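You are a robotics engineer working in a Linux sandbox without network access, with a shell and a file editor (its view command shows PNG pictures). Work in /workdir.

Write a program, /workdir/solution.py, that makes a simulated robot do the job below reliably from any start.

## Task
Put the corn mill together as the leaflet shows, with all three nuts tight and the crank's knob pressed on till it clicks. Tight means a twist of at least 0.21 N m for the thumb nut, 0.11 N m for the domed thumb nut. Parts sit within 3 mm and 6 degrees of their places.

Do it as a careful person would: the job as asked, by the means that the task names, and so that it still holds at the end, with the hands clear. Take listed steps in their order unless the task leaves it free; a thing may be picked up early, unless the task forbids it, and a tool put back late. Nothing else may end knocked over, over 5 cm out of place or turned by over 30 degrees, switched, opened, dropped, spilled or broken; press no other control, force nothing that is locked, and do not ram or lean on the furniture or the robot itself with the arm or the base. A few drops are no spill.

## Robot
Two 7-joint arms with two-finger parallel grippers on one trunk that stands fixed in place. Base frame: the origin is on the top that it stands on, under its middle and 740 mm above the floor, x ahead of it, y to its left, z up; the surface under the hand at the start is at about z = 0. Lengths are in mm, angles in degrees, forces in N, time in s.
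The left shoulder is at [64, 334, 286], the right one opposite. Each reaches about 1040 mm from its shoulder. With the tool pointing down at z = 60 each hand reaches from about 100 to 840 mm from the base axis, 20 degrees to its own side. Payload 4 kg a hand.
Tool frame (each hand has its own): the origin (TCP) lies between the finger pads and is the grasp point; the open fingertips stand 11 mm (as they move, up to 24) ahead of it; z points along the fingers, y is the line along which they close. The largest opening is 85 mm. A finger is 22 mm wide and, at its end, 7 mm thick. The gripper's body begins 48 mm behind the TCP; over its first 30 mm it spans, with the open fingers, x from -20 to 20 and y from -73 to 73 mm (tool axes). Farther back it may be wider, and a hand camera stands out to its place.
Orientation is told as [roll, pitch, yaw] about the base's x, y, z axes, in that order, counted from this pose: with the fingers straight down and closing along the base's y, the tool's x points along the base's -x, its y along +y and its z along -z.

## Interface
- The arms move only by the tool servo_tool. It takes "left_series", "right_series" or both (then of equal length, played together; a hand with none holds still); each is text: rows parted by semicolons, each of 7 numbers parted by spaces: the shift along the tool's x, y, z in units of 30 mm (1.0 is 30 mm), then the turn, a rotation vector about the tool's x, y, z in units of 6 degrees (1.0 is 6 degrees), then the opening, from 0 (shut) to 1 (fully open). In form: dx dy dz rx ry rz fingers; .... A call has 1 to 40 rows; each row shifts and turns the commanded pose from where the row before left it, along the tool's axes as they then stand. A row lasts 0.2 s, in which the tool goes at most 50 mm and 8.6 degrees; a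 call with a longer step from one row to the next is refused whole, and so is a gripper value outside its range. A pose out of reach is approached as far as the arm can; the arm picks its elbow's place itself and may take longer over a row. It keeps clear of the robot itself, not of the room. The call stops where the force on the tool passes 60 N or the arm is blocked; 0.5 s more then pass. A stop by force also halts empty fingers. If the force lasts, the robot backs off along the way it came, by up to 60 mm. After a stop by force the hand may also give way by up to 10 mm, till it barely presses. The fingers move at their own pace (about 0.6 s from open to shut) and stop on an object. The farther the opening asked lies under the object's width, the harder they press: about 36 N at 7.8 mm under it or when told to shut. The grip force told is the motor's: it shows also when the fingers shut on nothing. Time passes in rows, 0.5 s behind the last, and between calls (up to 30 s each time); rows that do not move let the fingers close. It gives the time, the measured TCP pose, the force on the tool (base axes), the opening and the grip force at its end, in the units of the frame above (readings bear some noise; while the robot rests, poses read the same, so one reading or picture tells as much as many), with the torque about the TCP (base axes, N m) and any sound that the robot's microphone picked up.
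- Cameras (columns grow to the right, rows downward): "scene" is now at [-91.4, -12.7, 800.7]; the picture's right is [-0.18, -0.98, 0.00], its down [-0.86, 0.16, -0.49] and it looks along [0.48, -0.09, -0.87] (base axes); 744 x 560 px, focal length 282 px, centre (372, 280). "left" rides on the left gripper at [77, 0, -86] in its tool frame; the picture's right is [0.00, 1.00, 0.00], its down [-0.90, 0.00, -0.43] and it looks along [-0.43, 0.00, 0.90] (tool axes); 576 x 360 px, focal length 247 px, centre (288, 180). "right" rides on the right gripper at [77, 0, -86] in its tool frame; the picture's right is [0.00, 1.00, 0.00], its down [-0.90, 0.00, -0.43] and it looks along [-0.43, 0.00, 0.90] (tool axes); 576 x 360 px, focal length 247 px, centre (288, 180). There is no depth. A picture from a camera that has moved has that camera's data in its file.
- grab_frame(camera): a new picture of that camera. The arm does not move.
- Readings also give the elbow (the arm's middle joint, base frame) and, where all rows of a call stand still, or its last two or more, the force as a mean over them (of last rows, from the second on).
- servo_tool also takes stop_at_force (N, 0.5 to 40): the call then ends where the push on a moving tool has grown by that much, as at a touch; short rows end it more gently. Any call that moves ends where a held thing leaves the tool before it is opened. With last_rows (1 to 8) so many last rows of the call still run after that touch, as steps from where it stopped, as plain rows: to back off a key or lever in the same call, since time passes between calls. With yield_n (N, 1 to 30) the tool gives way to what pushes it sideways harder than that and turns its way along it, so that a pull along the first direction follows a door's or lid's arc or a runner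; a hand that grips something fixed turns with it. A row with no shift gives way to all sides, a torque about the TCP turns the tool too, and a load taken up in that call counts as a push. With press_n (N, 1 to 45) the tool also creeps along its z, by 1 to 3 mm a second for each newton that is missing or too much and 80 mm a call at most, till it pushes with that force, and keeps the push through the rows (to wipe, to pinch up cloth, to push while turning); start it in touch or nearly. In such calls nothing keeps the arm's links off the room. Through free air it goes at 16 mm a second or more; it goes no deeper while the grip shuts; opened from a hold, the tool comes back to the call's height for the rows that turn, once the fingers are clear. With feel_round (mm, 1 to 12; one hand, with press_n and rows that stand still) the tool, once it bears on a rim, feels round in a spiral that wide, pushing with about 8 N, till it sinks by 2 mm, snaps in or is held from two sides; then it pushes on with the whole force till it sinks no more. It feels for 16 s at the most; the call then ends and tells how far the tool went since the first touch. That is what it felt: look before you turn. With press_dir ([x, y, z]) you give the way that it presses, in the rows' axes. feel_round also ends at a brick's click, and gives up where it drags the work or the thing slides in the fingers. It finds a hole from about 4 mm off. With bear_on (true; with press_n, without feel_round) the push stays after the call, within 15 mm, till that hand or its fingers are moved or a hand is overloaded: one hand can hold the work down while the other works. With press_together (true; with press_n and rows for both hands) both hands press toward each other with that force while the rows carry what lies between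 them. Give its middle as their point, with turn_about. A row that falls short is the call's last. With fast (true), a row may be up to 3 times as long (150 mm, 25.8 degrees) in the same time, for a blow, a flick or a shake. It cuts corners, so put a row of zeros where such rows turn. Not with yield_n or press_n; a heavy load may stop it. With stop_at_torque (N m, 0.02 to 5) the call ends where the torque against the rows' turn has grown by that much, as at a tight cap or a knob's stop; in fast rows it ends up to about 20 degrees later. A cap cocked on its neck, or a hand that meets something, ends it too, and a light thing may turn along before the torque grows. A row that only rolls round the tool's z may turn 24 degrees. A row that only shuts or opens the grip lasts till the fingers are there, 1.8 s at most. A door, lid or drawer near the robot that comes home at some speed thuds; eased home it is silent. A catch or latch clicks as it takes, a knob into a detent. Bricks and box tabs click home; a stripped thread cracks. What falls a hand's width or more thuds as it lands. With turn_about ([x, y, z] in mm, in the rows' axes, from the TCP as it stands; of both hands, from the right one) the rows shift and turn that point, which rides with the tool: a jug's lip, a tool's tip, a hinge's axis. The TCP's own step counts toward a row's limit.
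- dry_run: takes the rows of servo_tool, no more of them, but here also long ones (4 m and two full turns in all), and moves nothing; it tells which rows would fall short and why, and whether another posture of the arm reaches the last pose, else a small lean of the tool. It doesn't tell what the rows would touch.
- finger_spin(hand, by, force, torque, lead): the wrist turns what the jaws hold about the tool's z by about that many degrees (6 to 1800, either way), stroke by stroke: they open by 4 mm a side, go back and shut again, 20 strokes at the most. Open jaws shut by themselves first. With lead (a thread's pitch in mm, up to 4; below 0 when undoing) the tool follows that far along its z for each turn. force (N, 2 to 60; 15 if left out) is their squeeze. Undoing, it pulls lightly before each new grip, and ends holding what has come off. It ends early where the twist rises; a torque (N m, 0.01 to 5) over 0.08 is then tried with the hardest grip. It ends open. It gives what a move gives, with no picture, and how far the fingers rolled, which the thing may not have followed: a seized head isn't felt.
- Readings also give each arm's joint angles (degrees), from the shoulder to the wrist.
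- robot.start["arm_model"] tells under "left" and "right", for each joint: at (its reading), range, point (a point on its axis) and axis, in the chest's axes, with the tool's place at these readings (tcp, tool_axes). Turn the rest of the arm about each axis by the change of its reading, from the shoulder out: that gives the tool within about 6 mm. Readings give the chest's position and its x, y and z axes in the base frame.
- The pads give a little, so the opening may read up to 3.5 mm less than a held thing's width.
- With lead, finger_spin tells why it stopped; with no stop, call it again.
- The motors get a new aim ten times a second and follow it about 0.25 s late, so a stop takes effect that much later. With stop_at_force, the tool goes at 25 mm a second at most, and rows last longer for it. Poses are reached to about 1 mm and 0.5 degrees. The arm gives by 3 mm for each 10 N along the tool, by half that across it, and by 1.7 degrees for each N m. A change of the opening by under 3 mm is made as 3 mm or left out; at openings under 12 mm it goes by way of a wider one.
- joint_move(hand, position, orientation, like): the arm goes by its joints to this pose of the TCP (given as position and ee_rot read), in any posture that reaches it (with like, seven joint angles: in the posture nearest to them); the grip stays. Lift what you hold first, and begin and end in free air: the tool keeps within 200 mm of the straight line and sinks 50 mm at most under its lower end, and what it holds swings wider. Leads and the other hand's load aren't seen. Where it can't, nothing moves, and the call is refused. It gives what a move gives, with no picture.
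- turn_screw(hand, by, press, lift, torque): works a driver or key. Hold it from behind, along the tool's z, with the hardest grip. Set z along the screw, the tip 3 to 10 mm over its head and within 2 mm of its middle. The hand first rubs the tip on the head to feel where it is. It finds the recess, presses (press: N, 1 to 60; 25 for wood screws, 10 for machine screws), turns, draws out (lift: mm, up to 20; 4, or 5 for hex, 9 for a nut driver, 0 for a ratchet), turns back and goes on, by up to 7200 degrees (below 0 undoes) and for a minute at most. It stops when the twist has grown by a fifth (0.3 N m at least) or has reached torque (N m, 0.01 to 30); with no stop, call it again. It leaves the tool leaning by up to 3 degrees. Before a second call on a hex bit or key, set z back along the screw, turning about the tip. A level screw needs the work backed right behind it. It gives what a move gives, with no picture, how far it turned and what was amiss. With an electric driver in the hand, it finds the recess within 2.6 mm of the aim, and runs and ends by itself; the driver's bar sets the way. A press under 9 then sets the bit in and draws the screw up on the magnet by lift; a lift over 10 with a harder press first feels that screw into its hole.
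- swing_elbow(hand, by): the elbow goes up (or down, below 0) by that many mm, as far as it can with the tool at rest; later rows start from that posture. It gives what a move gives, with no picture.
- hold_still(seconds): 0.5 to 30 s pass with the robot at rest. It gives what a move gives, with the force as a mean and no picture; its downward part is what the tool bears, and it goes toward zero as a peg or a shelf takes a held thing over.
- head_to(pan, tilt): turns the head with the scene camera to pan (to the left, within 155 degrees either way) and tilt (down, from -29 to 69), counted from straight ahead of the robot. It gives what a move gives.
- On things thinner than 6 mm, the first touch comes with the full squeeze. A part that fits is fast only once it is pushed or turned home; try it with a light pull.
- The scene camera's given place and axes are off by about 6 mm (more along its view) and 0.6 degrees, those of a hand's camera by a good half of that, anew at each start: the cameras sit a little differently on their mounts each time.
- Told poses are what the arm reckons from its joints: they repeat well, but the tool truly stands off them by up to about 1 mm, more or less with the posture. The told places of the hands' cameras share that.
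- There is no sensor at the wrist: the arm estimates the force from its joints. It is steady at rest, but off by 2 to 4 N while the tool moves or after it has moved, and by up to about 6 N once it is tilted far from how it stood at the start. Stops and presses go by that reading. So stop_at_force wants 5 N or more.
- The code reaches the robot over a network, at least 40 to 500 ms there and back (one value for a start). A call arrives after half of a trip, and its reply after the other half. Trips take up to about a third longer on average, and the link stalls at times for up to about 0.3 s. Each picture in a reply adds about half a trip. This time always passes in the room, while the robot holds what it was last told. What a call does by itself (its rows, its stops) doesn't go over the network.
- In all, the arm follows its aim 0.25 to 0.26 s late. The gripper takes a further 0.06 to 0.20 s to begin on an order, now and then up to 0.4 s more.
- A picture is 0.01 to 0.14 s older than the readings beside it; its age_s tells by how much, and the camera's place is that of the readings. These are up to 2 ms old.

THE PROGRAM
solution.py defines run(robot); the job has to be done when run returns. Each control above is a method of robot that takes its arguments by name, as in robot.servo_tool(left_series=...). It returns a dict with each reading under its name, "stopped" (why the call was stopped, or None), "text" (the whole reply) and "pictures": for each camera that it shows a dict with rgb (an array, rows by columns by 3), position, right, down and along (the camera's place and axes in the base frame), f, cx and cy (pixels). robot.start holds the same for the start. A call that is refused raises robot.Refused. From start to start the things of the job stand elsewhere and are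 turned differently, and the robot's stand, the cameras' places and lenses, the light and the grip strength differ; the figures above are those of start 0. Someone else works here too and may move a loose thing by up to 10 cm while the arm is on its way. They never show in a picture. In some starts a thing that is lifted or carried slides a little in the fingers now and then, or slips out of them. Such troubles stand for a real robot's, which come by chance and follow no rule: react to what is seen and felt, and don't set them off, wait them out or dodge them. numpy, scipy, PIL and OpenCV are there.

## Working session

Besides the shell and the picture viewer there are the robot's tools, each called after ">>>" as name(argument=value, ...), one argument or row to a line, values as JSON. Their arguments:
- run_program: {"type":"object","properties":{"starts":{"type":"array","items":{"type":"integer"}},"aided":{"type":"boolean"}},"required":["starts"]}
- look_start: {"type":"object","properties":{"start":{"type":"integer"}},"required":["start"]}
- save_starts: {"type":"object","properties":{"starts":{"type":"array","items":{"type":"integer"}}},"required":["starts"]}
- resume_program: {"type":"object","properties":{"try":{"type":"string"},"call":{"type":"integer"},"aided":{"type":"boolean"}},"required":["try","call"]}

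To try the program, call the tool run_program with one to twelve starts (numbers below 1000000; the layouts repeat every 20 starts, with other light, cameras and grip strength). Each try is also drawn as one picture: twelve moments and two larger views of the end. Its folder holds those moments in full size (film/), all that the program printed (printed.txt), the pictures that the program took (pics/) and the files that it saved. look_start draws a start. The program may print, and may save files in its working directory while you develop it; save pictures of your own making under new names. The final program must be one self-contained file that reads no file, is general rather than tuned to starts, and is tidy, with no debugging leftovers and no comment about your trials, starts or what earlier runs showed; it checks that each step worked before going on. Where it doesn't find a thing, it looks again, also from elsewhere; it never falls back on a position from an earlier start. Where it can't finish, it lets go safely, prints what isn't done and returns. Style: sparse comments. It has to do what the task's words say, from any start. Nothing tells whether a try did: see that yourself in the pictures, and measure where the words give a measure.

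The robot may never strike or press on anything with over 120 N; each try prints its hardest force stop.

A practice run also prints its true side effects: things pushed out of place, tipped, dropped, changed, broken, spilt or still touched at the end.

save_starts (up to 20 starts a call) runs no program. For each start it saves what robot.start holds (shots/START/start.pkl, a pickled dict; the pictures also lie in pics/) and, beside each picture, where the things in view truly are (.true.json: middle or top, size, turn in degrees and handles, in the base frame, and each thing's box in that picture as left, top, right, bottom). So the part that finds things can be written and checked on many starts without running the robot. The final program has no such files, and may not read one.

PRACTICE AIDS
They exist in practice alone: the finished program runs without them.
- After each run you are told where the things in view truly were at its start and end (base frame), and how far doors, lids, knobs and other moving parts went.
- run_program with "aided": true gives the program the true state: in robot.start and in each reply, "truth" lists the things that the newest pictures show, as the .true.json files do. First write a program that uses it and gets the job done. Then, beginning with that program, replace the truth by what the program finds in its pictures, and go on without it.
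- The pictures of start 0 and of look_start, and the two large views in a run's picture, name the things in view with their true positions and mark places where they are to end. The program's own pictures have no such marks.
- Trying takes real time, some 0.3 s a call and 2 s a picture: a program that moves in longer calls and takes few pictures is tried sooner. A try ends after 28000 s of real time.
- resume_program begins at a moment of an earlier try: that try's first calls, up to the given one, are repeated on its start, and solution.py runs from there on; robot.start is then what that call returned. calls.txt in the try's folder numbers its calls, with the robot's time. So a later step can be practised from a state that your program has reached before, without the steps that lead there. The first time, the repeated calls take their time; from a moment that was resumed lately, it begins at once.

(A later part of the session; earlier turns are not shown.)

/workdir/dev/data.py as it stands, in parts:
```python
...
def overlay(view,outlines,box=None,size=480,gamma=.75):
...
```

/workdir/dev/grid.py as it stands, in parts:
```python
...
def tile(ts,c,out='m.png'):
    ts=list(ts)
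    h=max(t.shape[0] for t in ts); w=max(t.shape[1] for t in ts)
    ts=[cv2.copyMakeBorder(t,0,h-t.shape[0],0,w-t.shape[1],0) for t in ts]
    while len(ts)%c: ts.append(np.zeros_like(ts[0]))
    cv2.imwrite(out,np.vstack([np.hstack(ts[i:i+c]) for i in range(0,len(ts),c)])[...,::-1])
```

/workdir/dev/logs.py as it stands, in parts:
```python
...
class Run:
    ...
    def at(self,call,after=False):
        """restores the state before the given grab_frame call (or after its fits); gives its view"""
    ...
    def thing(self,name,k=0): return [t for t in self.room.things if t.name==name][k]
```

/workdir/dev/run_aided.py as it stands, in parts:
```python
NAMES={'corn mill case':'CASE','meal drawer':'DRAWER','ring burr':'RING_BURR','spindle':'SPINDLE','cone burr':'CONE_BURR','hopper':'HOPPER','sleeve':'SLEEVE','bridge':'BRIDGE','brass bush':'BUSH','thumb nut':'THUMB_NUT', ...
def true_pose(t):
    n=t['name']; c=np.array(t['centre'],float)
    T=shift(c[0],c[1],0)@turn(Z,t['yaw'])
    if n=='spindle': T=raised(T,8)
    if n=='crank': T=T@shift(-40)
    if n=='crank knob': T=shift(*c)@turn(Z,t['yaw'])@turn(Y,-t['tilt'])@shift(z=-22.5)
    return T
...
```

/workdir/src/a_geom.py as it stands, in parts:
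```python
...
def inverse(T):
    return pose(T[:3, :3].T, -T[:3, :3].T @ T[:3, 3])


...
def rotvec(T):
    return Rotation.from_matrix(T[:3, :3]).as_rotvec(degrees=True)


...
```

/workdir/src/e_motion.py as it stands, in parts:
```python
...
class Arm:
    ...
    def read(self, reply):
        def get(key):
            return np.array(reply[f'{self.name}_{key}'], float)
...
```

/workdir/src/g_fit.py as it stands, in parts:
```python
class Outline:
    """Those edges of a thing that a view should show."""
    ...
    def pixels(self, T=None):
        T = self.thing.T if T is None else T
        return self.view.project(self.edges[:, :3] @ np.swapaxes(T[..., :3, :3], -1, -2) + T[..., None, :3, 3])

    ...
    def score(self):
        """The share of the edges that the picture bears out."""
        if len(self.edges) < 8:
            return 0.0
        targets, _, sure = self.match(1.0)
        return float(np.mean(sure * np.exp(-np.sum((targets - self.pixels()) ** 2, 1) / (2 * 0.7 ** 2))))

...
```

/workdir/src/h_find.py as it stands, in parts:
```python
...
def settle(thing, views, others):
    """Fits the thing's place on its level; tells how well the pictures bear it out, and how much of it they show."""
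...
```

>>> run_program(
  starts=[13,9,5,2,10,17],
  aided=true,
)

```text
start 13: the program ran to its end; ended at 72 s after 42 calls; force stops 0; side effects: none; picture: runs/010_start13/film.png
truly, at the start (base frame, mm): corn mill case middle [419.0, -108.0, 88.0], turned -107.0 degrees; meal drawer middle [210.0, 2.0, 22.0], turned 4.0 degrees; ring burr middle [397.0, 368.0, 13.0], turned -90.0 degrees; spindle middle [238.0, 271.0, 84.0], turned -89.0 degrees; cone burr middle [371.0, 120.0, 16.0], turned 46.0 degrees; hopper middle [596.0, 187.0, 29.0], turned 127.0 degrees; bridge middle [454.0, -447.0, 6.0], turned -91.0 degrees; brass bush middle [582.0, -424.0, 12.0], turned 134.0 degrees; setting ring middle [229.0, -500.0, 8.0], turned -37.0 degrees; crank middle [323.0, -360.0, 16.0], turned -70.0 degrees; sleeve middle [386.0, 182.0, 38.0], turned -113.0 degrees; sleeve middle [344.0, 223.0, 38.0], turned -53.0 degrees; thumb nut middle [271.0, -269.0, 8.0], turned -2.0 degrees; thumb nut middle [522.0, -595.0, 8.0], turned 22.0 degrees; domed thumb nut middle [401.0, -369.0, 10.0], turned -121.0 degrees; crank knob middle [231.0, -372.0, 15.0], turned -18.0 degrees
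truly, at the end (base frame, mm): corn mill case middle [419.0, -108.0, 88.0], turned -107.0 degrees; meal drawer middle [399.0, -102.0, 34.0], turned -107.0 degrees; ring burr middle [397.0, 368.0, 13.0], turned -90.0 degrees; spindle middle [238.0, 271.0, 84.0], turned -89.0 degrees; cone burr middle [371.0, 120.0, 16.0], turned 46.0 degrees; hopper middle [596.0, 187.0, 29.0], turned 127.0 degrees; bridge middle [454.0, -447.0, 6.0], turned -91.0 degrees; brass bush middle [582.0, -424.0, 12.0], turned 134.0 degrees; setting ring middle [229.0, -500.0, 8.0], turned -37.0 degrees; crank middle [323.0, -360.0, 16.0], turned -70.0 degrees; sleeve middle [386.0, 182.0, 38.0], turned -113.0 degrees; sleeve middle [344.0, 223.0, 38.0], turned -53.0 degrees; thumb nut middle [271.0, -269.0, 8.0], turned -2.0 degrees; thumb nut middle [522.0, -595.0, 8.0], turned 22.0 degrees; domed thumb nut middle [401.0, -369.0, 10.0], turned -121.0 degrees; crank knob middle [231.0, -372.0, 15.0], turned -18.0 degrees
[4 4s] calibrated 0.95
[7 8s] calibrated 0.95
[8 8s] 18 things
[9 11s] === step 0
[9 11s] take drawer left 0 3.58
[12 22s] confirm drawer 0.78 0.95 [ 0.13 -0.2   0.  ] [ 0.    0.   -0.48]
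[15 26s] gripped 8.0 29.1 [-1.2 -1.2  1.7] [ 0.04 -0.69 -0.43]
[17 29s] lifted None 8.0 [-2.4 -1.1 -0.2]
[20 41s] in hand 0.74 [ 0.36  0.15 -0.74] [-0.    0.12 -0.  ]
[20 41s] confirm case 0.61 0.41 [ 0.58 -1.51 -0.  ] [0.   0.   0.13]
[22 43s] in hand 0.75 [ 0.07  0.01 -0.11] [-0.   -0.01  0.  ]
[22 43s] confirm case 0.58 0.24 [ 0.61 -0.12  0.  ] [ 0.    0.   -0.25]
[24 44s] in hand 0.74 [ 0.03  0.03 -0.06] [-0. -0. -0.]
[24 44s] confirm case 0.59 0.18 [-0.94  0.9  -0.  ] [0.   0.   0.47]
[27 48s] mouth None [ -0.81 -90.36   3.78] [-1.4 -1.3 -0.7]
[28 52s] slid None [ -0.23 -27.98   2.55] [-2.7 -1.1  0. ]
[28 52s] let go at [-0.23  0.02  2.55] [-2.7 -1.1  0. ]
[32 55s] confirm case 0.34 0.64 [ 4.52 -1.69  0.  ] [ 0.    0.   -0.79]
[32 55s] confirm drawer 0.69 0.48 [-4.73  2.68  0.  ] [0.   0.   1.49]
[36 65s] pushed None [25.53  0.2   0.32] [-2.2  0.1  0.8]
[37 67s] pushed stopped in row 9 (left hand): the force on the tool changed by as much as was asked; the commanded pose now lies on the row's line, as far along as the tool got [32.05 -0.07  0.42] [-2.6 -0.9  0.3]
[41 71s] confirm case 0.79 0.36 [-5.21  1.74  0.  ] [0.  0.  0.5]
[41 71s] confirm drawer 0.63 0.14 [-0.33  0.23  0.  ] [0.   0.   0.35]
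[42 72s] === end

start 9: the program ran to its end; ended at 78 s after 42 calls; force stops 0; side effects: none; picture: runs/010_start9/film.png
truly, at the start (base frame, mm): corn mill case middle [419.0, 74.0, 88.0], turned -103.0 degrees; meal drawer middle [206.0, 137.0, 22.0], turned -83.0 degrees; ring burr middle [626.0, 344.0, 13.0], turned 146.0 degrees; spindle middle [221.0, 396.0, 84.0], turned -124.0 degrees; cone burr middle [339.0, 424.0, 16.0], turned 18.0 degrees; hopper middle [360.0, 279.0, 29.0], turned -77.0 degrees; bridge middle [549.0, -285.0, 6.0], turned -18.0 degrees; brass bush middle [217.0, -84.0, 12.0], turned -147.0 degrees; setting ring middle [407.0, -376.0, 8.0], turned 83.0 degrees; crank middle [384.0, -145.0, 16.0], turned 93.0 degrees; sleeve middle [458.0, 362.0, 38.0], turned -115.0 degrees; sleeve middle [501.0, 315.0, 38.0], turned -122.0 degrees; thumb nut middle [291.0, -16.0, 8.0], turned -22.0 degrees; thumb nut middle [468.0, -94.0, 8.0], turned 38.0 degrees; domed thumb nut middle [485.0, -149.0, 10.0], turned 129.0 degrees; leaflet middle [631.0, 59.0, 133.0], turned -91.0 degrees
truly, at the end (base frame, mm): corn mill case middle [419.0, 74.0, 88.0], turned -103.0 degrees; meal drawer middle [315.0, 94.0, 28.0], turned -99.0 degrees; ring burr middle [626.0, 344.0, 13.0], turned 146.0 degrees; spindle middle [221.0, 396.0, 84.0], turned -124.0 degrees; cone burr middle [339.0, 424.0, 16.0], turned 18.0 degrees; hopper middle [360.0, 279.0, 29.0], turned -77.0 degrees; bridge middle [549.0, -285.0, 6.0], turned -18.0 degrees; brass bush middle [217.0, -84.0, 12.0], turned -147.0 degrees; setting ring middle [407.0, -376.0, 8.0], turned 83.0 degrees; crank middle [384.0, -145.0, 16.0], turned 93.0 degrees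; sleeve middle [458.0, 362.0, 38.0], turned -115.0 degrees; sleeve middle [501.0, 315.0, 38.0], turned -122.0 degrees; thumb nut middle [291.0, -16.0, 8.0], turned -22.0 degrees; thumb nut middle [468.0, -94.0, 8.0], turned 38.0 degrees; domed thumb nut middle [485.0, -149.0, 10.0], turned 129.0 degrees; crank knob middle [190.0, -407.0, 15.0], turned -104.0 degrees
[4 5s] calibrated 0.93
[7 14s] calibrated 0.91
[8 14s] 18 things
[9 17s] === step 0
[9 17s] take drawer right 0 2.48
[12 27s] confirm drawer 0.76 0.96 [0.25 0.18 0.  ] [0.  0.  0.3]
[15 33s] gripped 7.9 34.8 [ 0.5  0.1 -0.5] [-0.08  0.54 -0.13]
[17 36s] lifted None 7.9 [0.1 0.4 0.2]
[20 40s] in hand 0.72 [ 0.08  0.28 -0.35] [0.   0.06 0.  ]
[20 40s] confirm case 0.38 0.43 [4.07 1.85 0.  ] [0.   0.   2.22]
[22 43s] in hand 0.74 [ 0.15 -0.14 -0.22] [-0.   -0.02  0.  ]
[22 43s] confirm case 0.35 0.26 [1.31 1.55 0.  ] [0.   0.   1.12]
[24 45s] in hand 0.76 [ 0.09 -0.04 -0.04] [ 0.    0.05 -0.  ]
[24 45s] confirm case 0.3 0.2 [0.57 0.8  0.  ] [0.   0.   1.65]
[27 51s] mouth None [  0.18 -90.43   3.21] [-1.   3.3 -0.8]
[28 52s] slid stopped in row 4 (right hand): the force on the tool changed by as much as was asked; the commanded pose now lies on the row's line, as far along as the tool got [ -0.45 -87.22   3.12] [ 0.6  5.4 -1.9]
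[28 52s] let go at [ -0.45 -59.22   3.12] [ 0.6  5.4 -1.9]
[32 57s] confirm case 0.23 0.66 [ 6.85  1.63 -0.  ] [0.   0.   2.23]
[32 57s] confirm drawer 0.2 0.48 [ 3.67 -1.46 -0.  ] [ 0.    0.   -1.88]
[36 68s] pushed None [25.28  1.42 -0.28] [-0.6  0.8  1.4]
[37 71s] pushed None [41.71  2.88  0.32] [-0.7  0.8 -0.4]
[41 76s] confirm case 0.15 0.29 [ 4.13 -1.56  0.  ] [0.   0.   1.79]
[41 76s] confirm drawer 0.14 0.14 [ 1.3  -3.72 -0.  ] [ 0.    0.   -2.25]
[42 78s] === end

start 5: the program ran to its end; ended at 65 s after 41 calls; force stops 0; side effects: none; picture: runs/010_start5/film.png
truly, at the start (base frame, mm): corn mill case middle [329.0, -40.0, 88.0], turned -139.0 degrees; meal drawer middle [277.0, 190.0, 22.0], turned -92.0 degrees; ring burr middle [526.0, 469.0, 13.0], turned 177.0 degrees; spindle middle [226.0, 349.0, 84.0], turned -82.0 degrees; cone burr middle [578.0, 279.0, 16.0], turned 152.0 degrees; hopper middle [464.0, 184.0, 29.0], turned -86.0 degrees; bridge middle [496.0, -346.0, 6.0], turned -93.0 degrees; brass bush middle [634.0, -272.0, 12.0], turned 115.0 degrees; setting ring middle [300.0, -471.0, 8.0], turned -18.0 degrees; crank middle [359.0, -307.0, 16.0], turned 174.0 degrees; sleeve middle [368.0, 286.0, 38.0], turned -63.0 degrees; sleeve middle [330.0, 378.0, 38.0], turned -66.0 degrees; thumb nut middle [406.0, -376.0, 8.0], turned -41.0 degrees; thumb nut middle [280.0, -245.0, 8.0], turned 143.0 degrees; crank knob middle [199.0, -217.0, 15.0], turned 52.0 degrees; leaflet middle [634.0, -11.0, 133.0], turned -91.0 degrees
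truly, at the end (base frame, mm): corn mill case middle [329.0, -40.0, 88.0], turned -139.0 degrees; meal drawer middle [316.0, -23.0, 34.0], turned -139.0 degrees; ring burr middle [526.0, 469.0, 13.0], turned 177.0 degrees; spindle middle [226.0, 349.0, 84.0], turned -82.0 degrees; cone burr middle [578.0, 279.0, 16.0], turned 152.0 degrees; hopper middle [464.0, 184.0, 29.0], turned -86.0 degrees; bridge middle [496.0, -346.0, 6.0], turned -93.0 degrees; brass bush middle [634.0, -272.0, 12.0], turned 115.0 degrees; setting ring middle [300.0, -471.0, 8.0], turned -18.0 degrees; crank middle [359.0, -307.0, 16.0], turned 174.0 degrees; sleeve middle [368.0, 286.0, 38.0], turned -63.0 degrees; sleeve middle [330.0, 378.0, 38.0], turned -66.0 degrees; thumb nut middle [406.0, -376.0, 8.0], turned -41.0 degrees; thumb nut middle [280.0, -245.0, 8.0], turned 143.0 degrees; domed thumb nut middle [125.0, -390.0, 10.0], turned 52.0 degrees; crank knob middle [199.0, -217.0, 15.0], turned 52.0 degrees
[3 3s] calibrated 0.91
[6 9s] calibrated 0.89
[7 9s] 18 things
[8 11s] === step 0
[8 11s] take drawer right 0 2.6
[12 22s] confirm drawer 0.68 0.96 [0.63 0.35 0.  ] [0.   0.   0.01]
[15 27s] gripped 8.1 27.8 [0.3 0.  0.7] [-0.19  0.46 -0.33]
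[17 30s] lifted None 8.1 [ 1.2 -0.2 -1.8]
[19 33s] in hand 0.69 [ 0.24  0.05 -0.61] [-0.   -0.05  0.  ]
[19 33s] confirm case 0.65 0.45 [ 0.48 -0.29  0.  ] [ 0.    0.   -0.37]
[21 35s] in hand 0.67 [ 0.18 -0.07 -0.23] [ 0.    0.01 -0.  ]
[21 35s] confirm case 0.61 0.26 [0.22 0.18 0.  ] [0.   0.   0.04]
[23 36s] in hand 0.66 [0.   0.   0.01] [-0.   -0.03 -0.  ]
[23 36s] confirm case 0.61 0.19 [-0.55  0.33  0.  ] [ 0.    0.   -0.44]
[26 41s] mouth None [ -0.45 -90.94   3.62] [ 0.1 -0.6 -1.9]
[27 44s] slid None [ -0.22 -28.17   1.89] [-0.5  0.9 -0.9]
[27 44s] let go at [-0.22 -0.17  1.89] [-0.5  0.9 -0.9]
[31 47s] confirm case 0.43 0.66 [ 2.82 -3.03  0.  ] [0.   0.   0.63]
[31 47s] confirm drawer 0.68 0.47 [-3.64  3.31 -0.  ] [ 0.   0.  -0.7]
[35 57s] pushed None [-25.51  -0.05   0.02] [-0.7  0.6 -0.9]
[36 60s] pushed stopped in row 10 (right hand): the force on the tool changed by as much as was asked; the commanded pose now lies on the row's line, as far along as the tool got [-33.32  -0.33  -0.08] [ 0.3  1.5 -1. ]
[40 63s] confirm case 0.3 0.55 [-1.53 -1.92  0.  ] [ 0.    0.   -2.51]
[40 63s] confirm drawer 0.62 0.38 [-2.01  4.97 -0.  ] [0.   0.   1.92]
[41 65s] === end

start 2: the program ran to its end; ended at 68 s after 37 calls; force stops 0; side effects: mill drawer is still touched; picture: runs/010_start2/film.png
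truly, at the start (base frame, mm): corn mill case middle [390.0, 111.0, 88.0], turned -88.0 degrees; meal drawer middle [139.0, 195.0, 22.0], turned 173.0 degrees; ring burr middle [170.0, 399.0, 13.0], turned -47.0 degrees; spindle middle [258.0, 468.0, 84.0], turned -75.0 degrees; cone burr middle [584.0, 448.0, 16.0], turned 105.0 degrees; hopper middle [351.0, 338.0, 29.0], turned -67.0 degrees; bridge middle [421.0, -235.0, 6.0], turned -70.0 degrees; brass bush middle [119.0, 78.0, 12.0], turned 124.0 degrees; setting ring middle [376.0, -60.0, 8.0], turned -16.0 degrees; crank middle [295.0, -181.0, 16.0], turned 49.0 degrees; sleeve middle [465.0, 427.0, 38.0], turned -76.0 degrees; sleeve middle [407.0, 519.0, 38.0], turned -90.0 degrees; thumb nut middle [183.0, -326.0, 8.0], turned -9.0 degrees; thumb nut middle [244.0, 66.0, 8.0], turned -9.0 degrees; domed thumb nut middle [151.0, -384.0, 10.0], turned -11.0 degrees; crank knob middle [80.0, -247.0, 15.0], turned -95.0 degrees
truly, at the end (base frame, mm): corn mill case middle [390.0, 111.0, 88.0], turned -88.0 degrees; meal drawer middle [265.0, 107.0, 36.0], turned -89.0 degrees; ring burr middle [170.0, 399.0, 13.0], turned -47.0 degrees; spindle middle [258.0, 468.0, 84.0], turned -75.0 degrees; cone burr middle [584.0, 448.0, 16.0], turned 105.0 degrees; hopper middle [351.0, 338.0, 29.0], turned -67.0 degrees; bridge middle [421.0, -235.0, 6.0], turned -70.0 degrees; brass bush middle [119.0, 78.0, 12.0], turned 124.0 degrees; setting ring middle [376.0, -60.0, 8.0], turned -16.0 degrees; crank middle [295.0, -181.0, 16.0], turned 49.0 degrees; sleeve middle [465.0, 427.0, 38.0], turned -76.0 degrees; sleeve middle [407.0, 519.0, 38.0], turned -90.0 degrees; thumb nut middle [183.0, -326.0, 8.0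], turned -9.0 degrees; thumb nut middle [243.0, 67.0, 8.0], turned -10.0 degrees; domed thumb nut middle [151.0, -384.0, 10.0], turned -11.0 degrees; crank knob middle [80.0, -247.0, 15.0], turned -95.0 degrees
[5 6s] calibrated 0.9
[8 11s] calibrated 0.94
[9 11s] 18 things
[10 14s] === step 0
[10 14s] take drawer right 0 4.18
[14 29s] confirm drawer 0.69 0.95 [-1.41  0.69  0.  ] [ 0.    0.   -0.34]
[17 34s] gripped 8.1 33.8 [-1.5  2.1  1.7] [-0.34  0.13  0.07]
[19 37s] lifted None 8.1 [-1.   1.   0.2]
[22 48s] in hand 0.74 [ 0.78 -0.14 -0.93] [ 0.   -0.01  0.  ]
[22 48s] confirm case 0.47 0.39 [1.98 0.96 0.  ] [0.   0.   0.73]
[24 50s] in hand 0.75 [ 0.06 -0.08 -0.25] [ 0.   -0.11 -0.  ]
[24 50s] confirm case 0.61 0.23 [-0.64 -1.35  0.  ] [ 0.    0.   -0.63]
[26 52s] in hand 0.73 [ 0.07  0.03 -0.53] [ 0.   -0.13  0.  ]
[26 52s] confirm case 0.62 0.18 [-0.8  0.   0. ] [ 0.    0.   -0.75]
[29 57s] mouth stopped in row 3 (right hand): the force on the tool changed by as much as was asked; the commanded pose now lies on the row's line, as far along as the tool got [  -0.08 -109.37    5.08] [0.2 1.4 3.6]
[31 59s] mouth stopped in row 4 (right hand): the force on the tool changed by as much as was asked; the commanded pose now lies on the row's line, as far along as the tool got [   0.46 -107.11    4.75] [-0.5  0.4  0.5]
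[33 62s] mouth stopped in row 5 (right hand): the force on the tool changed by as much as was asked; the commanded pose now lies on the row's line, as far along as the tool got [  -1.23 -107.07    3.58] [0.4 0.7 0.3]
[35 65s] mouth stopped in row 6 (right hand): the force on the tool changed by as much as was asked; the commanded pose now lies on the row's line, as far along as the tool got [   0.92 -104.34    3.78] [-1.   0.   1.9]
[37 68s] mouth stopped in row 6 (right hand): the force on the tool changed by as much as was asked; the commanded pose now lies on the row's line, as far along as the tool got [  -1.01 -104.52    3.74] [-2.4  1.2  0.2]
Traceback (most recent call last):
  File "solution.py", line 1307, in run
    step()
    ~~~~^^
  File "solution.py", line 1175, in slide_in_drawer
    raise Trouble('the drawer does not enter')
<run_path>.Trouble: the drawer does not enter

start 10: the program ran to its end; ended at 80 s after 42 calls; force stops 0; side effects: none; picture: runs/010_start10/film.png
truly, at the start (base frame, mm): corn mill case middle [269.0, -94.0, 88.0], turned 171.0 degrees; meal drawer middle [188.0, 93.0, 22.0], turned -125.0 degrees; ring burr middle [276.0, 417.0, 13.0], turned 105.0 degrees; spindle middle [282.0, 327.0, 84.0], turned -71.0 degrees; cone burr middle [403.0, 249.0, 16.0], turned 59.0 degrees; hopper middle [424.0, 90.0, 29.0], turned -109.0 degrees; bridge middle [405.0, -352.0, 6.0], turned -171.0 degrees; brass bush middle [599.0, -359.0, 12.0], turned -154.0 degrees; setting ring middle [185.0, -310.0, 8.0], turned -131.0 degrees; crank middle [333.0, -227.0, 16.0], turned -179.0 degrees; sleeve middle [550.0, 226.0, 38.0], turned -107.0 degrees; sleeve middle [371.0, 301.0, 38.0], turned -86.0 degrees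; thumb nut middle [399.0, -436.0, 8.0], turned 168.0 degrees; thumb nut middle [358.0, -539.0, 8.0], turned -18.0 degrees; domed thumb nut middle [542.0, -439.0, 10.0], turned -72.0 degrees; leaflet middle [631.0, -74.0, 133.0], turned -88.0 degrees
truly, at the end (base frame, mm): corn mill case middle [269.0, -94.0, 88.0], turned 171.0 degrees; meal drawer middle [273.0, -73.0, 34.0], turned 171.0 degrees; ring burr middle [276.0, 417.0, 13.0], turned 105.0 degrees; spindle middle [282.0, 327.0, 84.0], turned -71.0 degrees; cone burr middle [403.0, 249.0, 16.0], turned 59.0 degrees; hopper middle [424.0, 90.0, 29.0], turned -109.0 degrees; bridge middle [405.0, -352.0, 6.0], turned -171.0 degrees; brass bush middle [599.0, -359.0, 12.0], turned -154.0 degrees; setting ring middle [185.0, -310.0, 8.0], turned -131.0 degrees; crank middle [333.0, -227.0, 16.0], turned -179.0 degrees; sleeve middle [550.0, 226.0, 38.0], turned -107.0 degrees; sleeve middle [371.0, 301.0, 38.0], turned -86.0 degrees; thumb nut middle [399.0, -436.0, 8.0], turned 168.0 degrees; domed thumb nut middle [542.0, -439.0, 10.0], turned -72.0 degrees; crank knob middle [177.0, -449.0, 15.0], turned 146.0 degrees; spindle holder middle [282.0, 327.0, 14.0], turned -71.0 degrees
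[5 8s] calibrated 0.94
[8 13s] calibrated 0.95
[9 13s] 18 things
[10 17s] === step 0
[10 17s] take drawer right 0 2.71
[13 25s] confirm drawer 0.76 0.95 [-0.3   0.48  0.  ] [ 0.    0.   -0.31]
[16 31s] gripped 8.0 26.8 [0.2 0.5 0.8] [0.05 0.36 0.37]
[18 34s] lifted None 8.0 [ 1.5  0.3 -1.5]
[20 38s] in hand 0.74 [-0.07  0.13 -0.29] [ 0.    0.47 -0.  ]
[20 38s] confirm case 0.6 0.42 [ 1.37 -0.57 -0.  ] [ 0.    0.   -0.37]
[22 40s] in hand 0.73 [ 0.16  0.03 -0.11] [0.   0.05 0.  ]
[22 40s] confirm case 0.58 0.24 [-0.6   0.18  0.  ] [ 0.    0.   -0.02]
[24 43s] in hand 0.72 [-0.01  0.08  0.09] [0. 0. 0.]
[24 43s] confirm case 0.6 0.17 [-0.18  0.5   0.  ] [ 0.    0.   -0.55]
[27 49s] mouth None [  0.85 -90.5    3.44] [ 1.1  1.5 -0.1]
[28 52s] slid None [ -0.17 -28.98   1.96] [-1.2  3.5 -0.4]
[28 52s] let go at [-0.17 -0.98  1.96] [-1.2  3.5 -0.4]
[32 57s] confirm case 0.61 0.65 [1.14 0.22 0.  ] [0.   0.   0.95]
[32 57s] confirm drawer 0.67 0.47 [-0.54  1.01  0.  ] [ 0.    0.   -1.16]
[36 69s] pushed None [-25.01  -0.17   0.12] [0.  1.2 0. ]
[37 72s] pushed stopped in row 12 (right hand): the force on the tool changed by as much as was asked; the commanded pose now lies on the row's line, as far along as the tool got [-37.55  -0.11  -0.18] [ 0.5  1.4 -0.2]
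[41 77s] confirm case 0.32 0.54 [-3.53 -3.32  0.  ] [ 0.    0.   -2.37]
[41 77s] confirm drawer 0.72 0.38 [ 1.89  4.07 -0.  ] [0.   0.   2.27]
[42 80s] === end

start 17: the program ran to its end; ended at 64 s after 36 calls; force stops 0; side effects: mill drawer is still touched; picture: runs/010_start17/film.png
truly, at the start (base frame, mm): corn mill case middle [421.0, -173.0, 88.0], turned -77.0 degrees; meal drawer middle [261.0, 31.0, 22.0], turned -4.0 degrees; ring burr middle [308.0, 350.0, 13.0], turned 72.0 degrees; spindle middle [217.0, 286.0, 84.0], turned -119.0 degrees; cone burr middle [248.0, -96.0, 16.0], turned 113.0 degrees; hopper middle [419.0, 70.0, 29.0], turned 28.0 degrees; bridge middle [529.0, -428.0, 6.0], turned -26.0 degrees; setting ring middle [384.0, -665.0, 8.0], turned 129.0 degrees; crank middle [152.0, -113.0, 16.0], turned 177.0 degrees; sleeve middle [491.0, 190.0, 38.0], turned -60.0 degrees; sleeve middle [307.0, 187.0, 38.0], turned -77.0 degrees; thumb nut middle [330.0, -510.0, 8.0], turned -101.0 degrees; domed thumb nut middle [345.0, -339.0, 10.0], turned 168.0 degrees; leaflet middle [629.0, -135.0, 133.0], turned -90.0 degrees
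truly, at the end (base frame, mm): corn mill case middle [421.0, -173.0, 88.0], turned -77.0 degrees; meal drawer middle [299.0, -210.0, 36.0], turned -75.0 degrees; ring burr middle [308.0, 350.0, 13.0], turned 72.0 degrees; spindle middle [217.0, 286.0, 84.0], turned -119.0 degrees; cone burr middle [248.0, -96.0, 16.0], turned 113.0 degrees; hopper middle [419.0, 70.0, 29.0], turned 28.0 degrees; bridge middle [529.0, -428.0, 6.0], turned -26.0 degrees; brass bush middle [134.0, -398.0, 12.0], turned 97.0 degrees; setting ring middle [384.0, -665.0, 8.0], turned 129.0 degrees; crank middle [152.0, -113.0, 16.0], turned 177.0 degrees; sleeve middle [491.0, 190.0, 38.0], turned -60.0 degrees; sleeve middle [307.0, 187.0, 38.0], turned -77.0 degrees; thumb nut middle [210.0, -503.0, 8.0], turned 13.0 degrees; thumb nut middle [330.0, -510.0, 8.0], turned -101.0 degrees; domed thumb nut middle [345.0, -339.0, 10.0], turned 168.0 degrees; crank knob middle [253.0, -584.0, 15.0], turned 124.0 degrees
[4 5s] calibrated 0.95
[7 10s] calibrated 0.94
[8 10s] 18 things
[9 13s] === step 0
[9 13s] take drawer left 0 3.44
[12 24s] confirm drawer 0.49 1.0 [-3.95  0.79  0.  ] [ 0.    0.   -0.16]
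[15 29s] gripped 8.1 27.4 [-0.4 -0.7 -0.8] [-0.03 -0.15 -0.13]
[17 32s] lifted None 8.1 [ 0.4 -0.5 -1.4]
[21 44s] in hand 0.4 [-0.74 -0.09 -0.58] [-0.    0.26 -0.  ]
[21 44s] confirm case 0.67 0.31 [ 1.39 -0.01  0.  ] [ 0.    0.   -0.36]
[23 46s] in hand 0.39 [-0.36 -0.02 -0.06] [ 0.   -0.41  0.  ]
[23 46s] confirm case 0.38 0.22 [ 0.54 -0.45 -0.  ] [0.   0.   1.32]
[25 48s] in hand 0.4 [ 0.3  -0.06  0.12] [-0.    0.29  0.  ]
[25 48s] confirm case 0.34 0.19 [ 1.57 -0.19  0.  ] [0.   0.   1.36]
[28 52s] mouth stopped in row 5 (left hand): the force on the tool changed by as much as was asked; the commanded pose now lies on the row's line, as far along as the tool got [   0.09 -108.98    2.97] [-1.1 -1.4 -0.9]
[30 55s] mouth stopped in row 5 (left hand): the force on the tool changed by as much as was asked; the commanded pose now lies on the row's line, as far along as the tool got [  -0.11 -109.08    5.  ] [ 0.4 -1.2  0.1]
[32 58s] mouth stopped in row 5 (left hand): the force on the tool changed by as much as was asked; the commanded pose now lies on the row's line, as far along as the tool got [   0.12 -109.33    1.94] [-0.9  0.8  0. ]
[34 61s] mouth stopped in row 6 (left hand): the force on the tool changed by as much as was asked; the commanded pose now lies on the row's line, as far along as the tool got [   1.72 -109.31    3.11] [ 0.8  0.1 -0.9]
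[36 63s] mouth stopped in row 5 (left hand): the force on the tool changed by as much as was asked; the commanded pose now lies on the row's line, as far along as the tool got [  -2.42 -109.2     3.37] [-0.2  0.7  0.1]
Traceback (most recent call last):
  File "solution.py", line 1307, in run
    step()
    ~~~~^^
  File "solution.py", line 1175, in slide_in_drawer
    raise Trouble('the drawer does not enter')
<run_path>.Trouble: the drawer does not enter
```

```bash
cd /workdir; python - <<'E'
import pickle,glob,numpy as np
for f in sorted(glob.glob('runs/010_*/log.pkl')):
    d=pickle.load(open(f,'rb')); L=[e for e in d['log'] if 'wall' in e]
    print(f,len(L),round(L[0]['wall'][0]%10000),round(L[-1]['wall'][1]%10000),L[-1]['reply'].get('time'),{k:round(sum(e['wall'][1]-e['wall'][0] for e in L if e['tool']==k)) for k in {e['tool'] for e in L}})
E
```

```text
runs/010_start10/log.pkl 42 6192 6351 79.6 {'joint_move': 37, 'servo_tool': 89, 'grab_frame': 26, 'hold_still': 5}
runs/010_start13/log.pkl 42 6234 6378 72.0 {'joint_move': 56, 'servo_tool': 63, 'grab_frame': 15, 'hold_still': 3}
runs/010_start17/log.pkl 36 6232 6369 63.4 {'joint_move': 50, 'servo_tool': 64, 'grab_frame': 15, 'hold_still': 2}
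runs/010_start2/log.pkl 37 6192 6338 68.0 {'joint_move': 55, 'servo_tool': 66, 'grab_frame': 19, 'hold_still': 2}
runs/010_start5/log.pkl 41 6192 6325 64.9 {'joint_move': 42, 'servo_tool': 67, 'grab_frame': 18, 'hold_still': 3}
runs/010_start9/log.pkl 42 6192 6341 78.0 {'joint_move': 45, 'servo_tool': 72, 'grab_frame': 24, 'hold_still': 4}
```

```bash
cd /workdir && cat > /tmp/a.py <<'E'
exec(open('dev/logs.py').read())
ims=[]
for run,call,name in (('010_start9',20,'case'),('010_start17',23,'case'),('010_start13',32,'case'),('010_start17',12,'drawer'),('010_start2',26,'case'),('010_start10',41,'case')):
    R=Run(run); v=R.at(call); th=R.thing(name)
    t=[t for t in R.truth if NAMES.get(t['name'])==name.upper()][0]; th.T=true_pose(t)
    o=Outline(v,th,R.room.things); s0=o.score(); T0=th.T
    s=settle(th,[v],R.room.things); print(run,call,round(s0,2),s,(inverse(T0)@th.T)[:3,3],rotvec(inverse(T0)@th.T))
    o=Outline(v,th,R.room.things,4); px=o.pixels(); box=(px.min(0)-8,px.max(0)+8)
    ims+= [overlay(v,[o],box,640)]
tile(ims,3)
E
export OMP_NUM_THREADS=1 OPENBLAS_NUM_THREADS=1; python /tmp/a.py
```

```text
010_start9 20 0.5 (0.7080528949728152, 0.4322845417236662) [0.27 0.53 0.  ] [ 0.    0.   -0.72]
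010_start17 23 0.39 (0.5641704844081352, 0.2226537216828479) [1.52 0.53 0.  ] [0.   0.   0.06]
010_start13 32 0.47 (0.6183667917238679, 0.6146313364055299) [0.65 0.08 0.  ] [ 0.    0.   -0.06]
010_start17 12 0.57 (0.7233897158939637, 1.0) [0.44 0.46 0.  ] [ 0.    0.   -0.44]
010_start2 26 0.39 (0.6597997998432364, 0.16901408450704225) [0.51 0.51 0.  ] [ 0.    0.   -0.66]
010_start10 41 0.52 (0.6226630608119771, 0.5419681620839363) [-0.72 -0.47  0.  ] [0.   0.   0.14]
```

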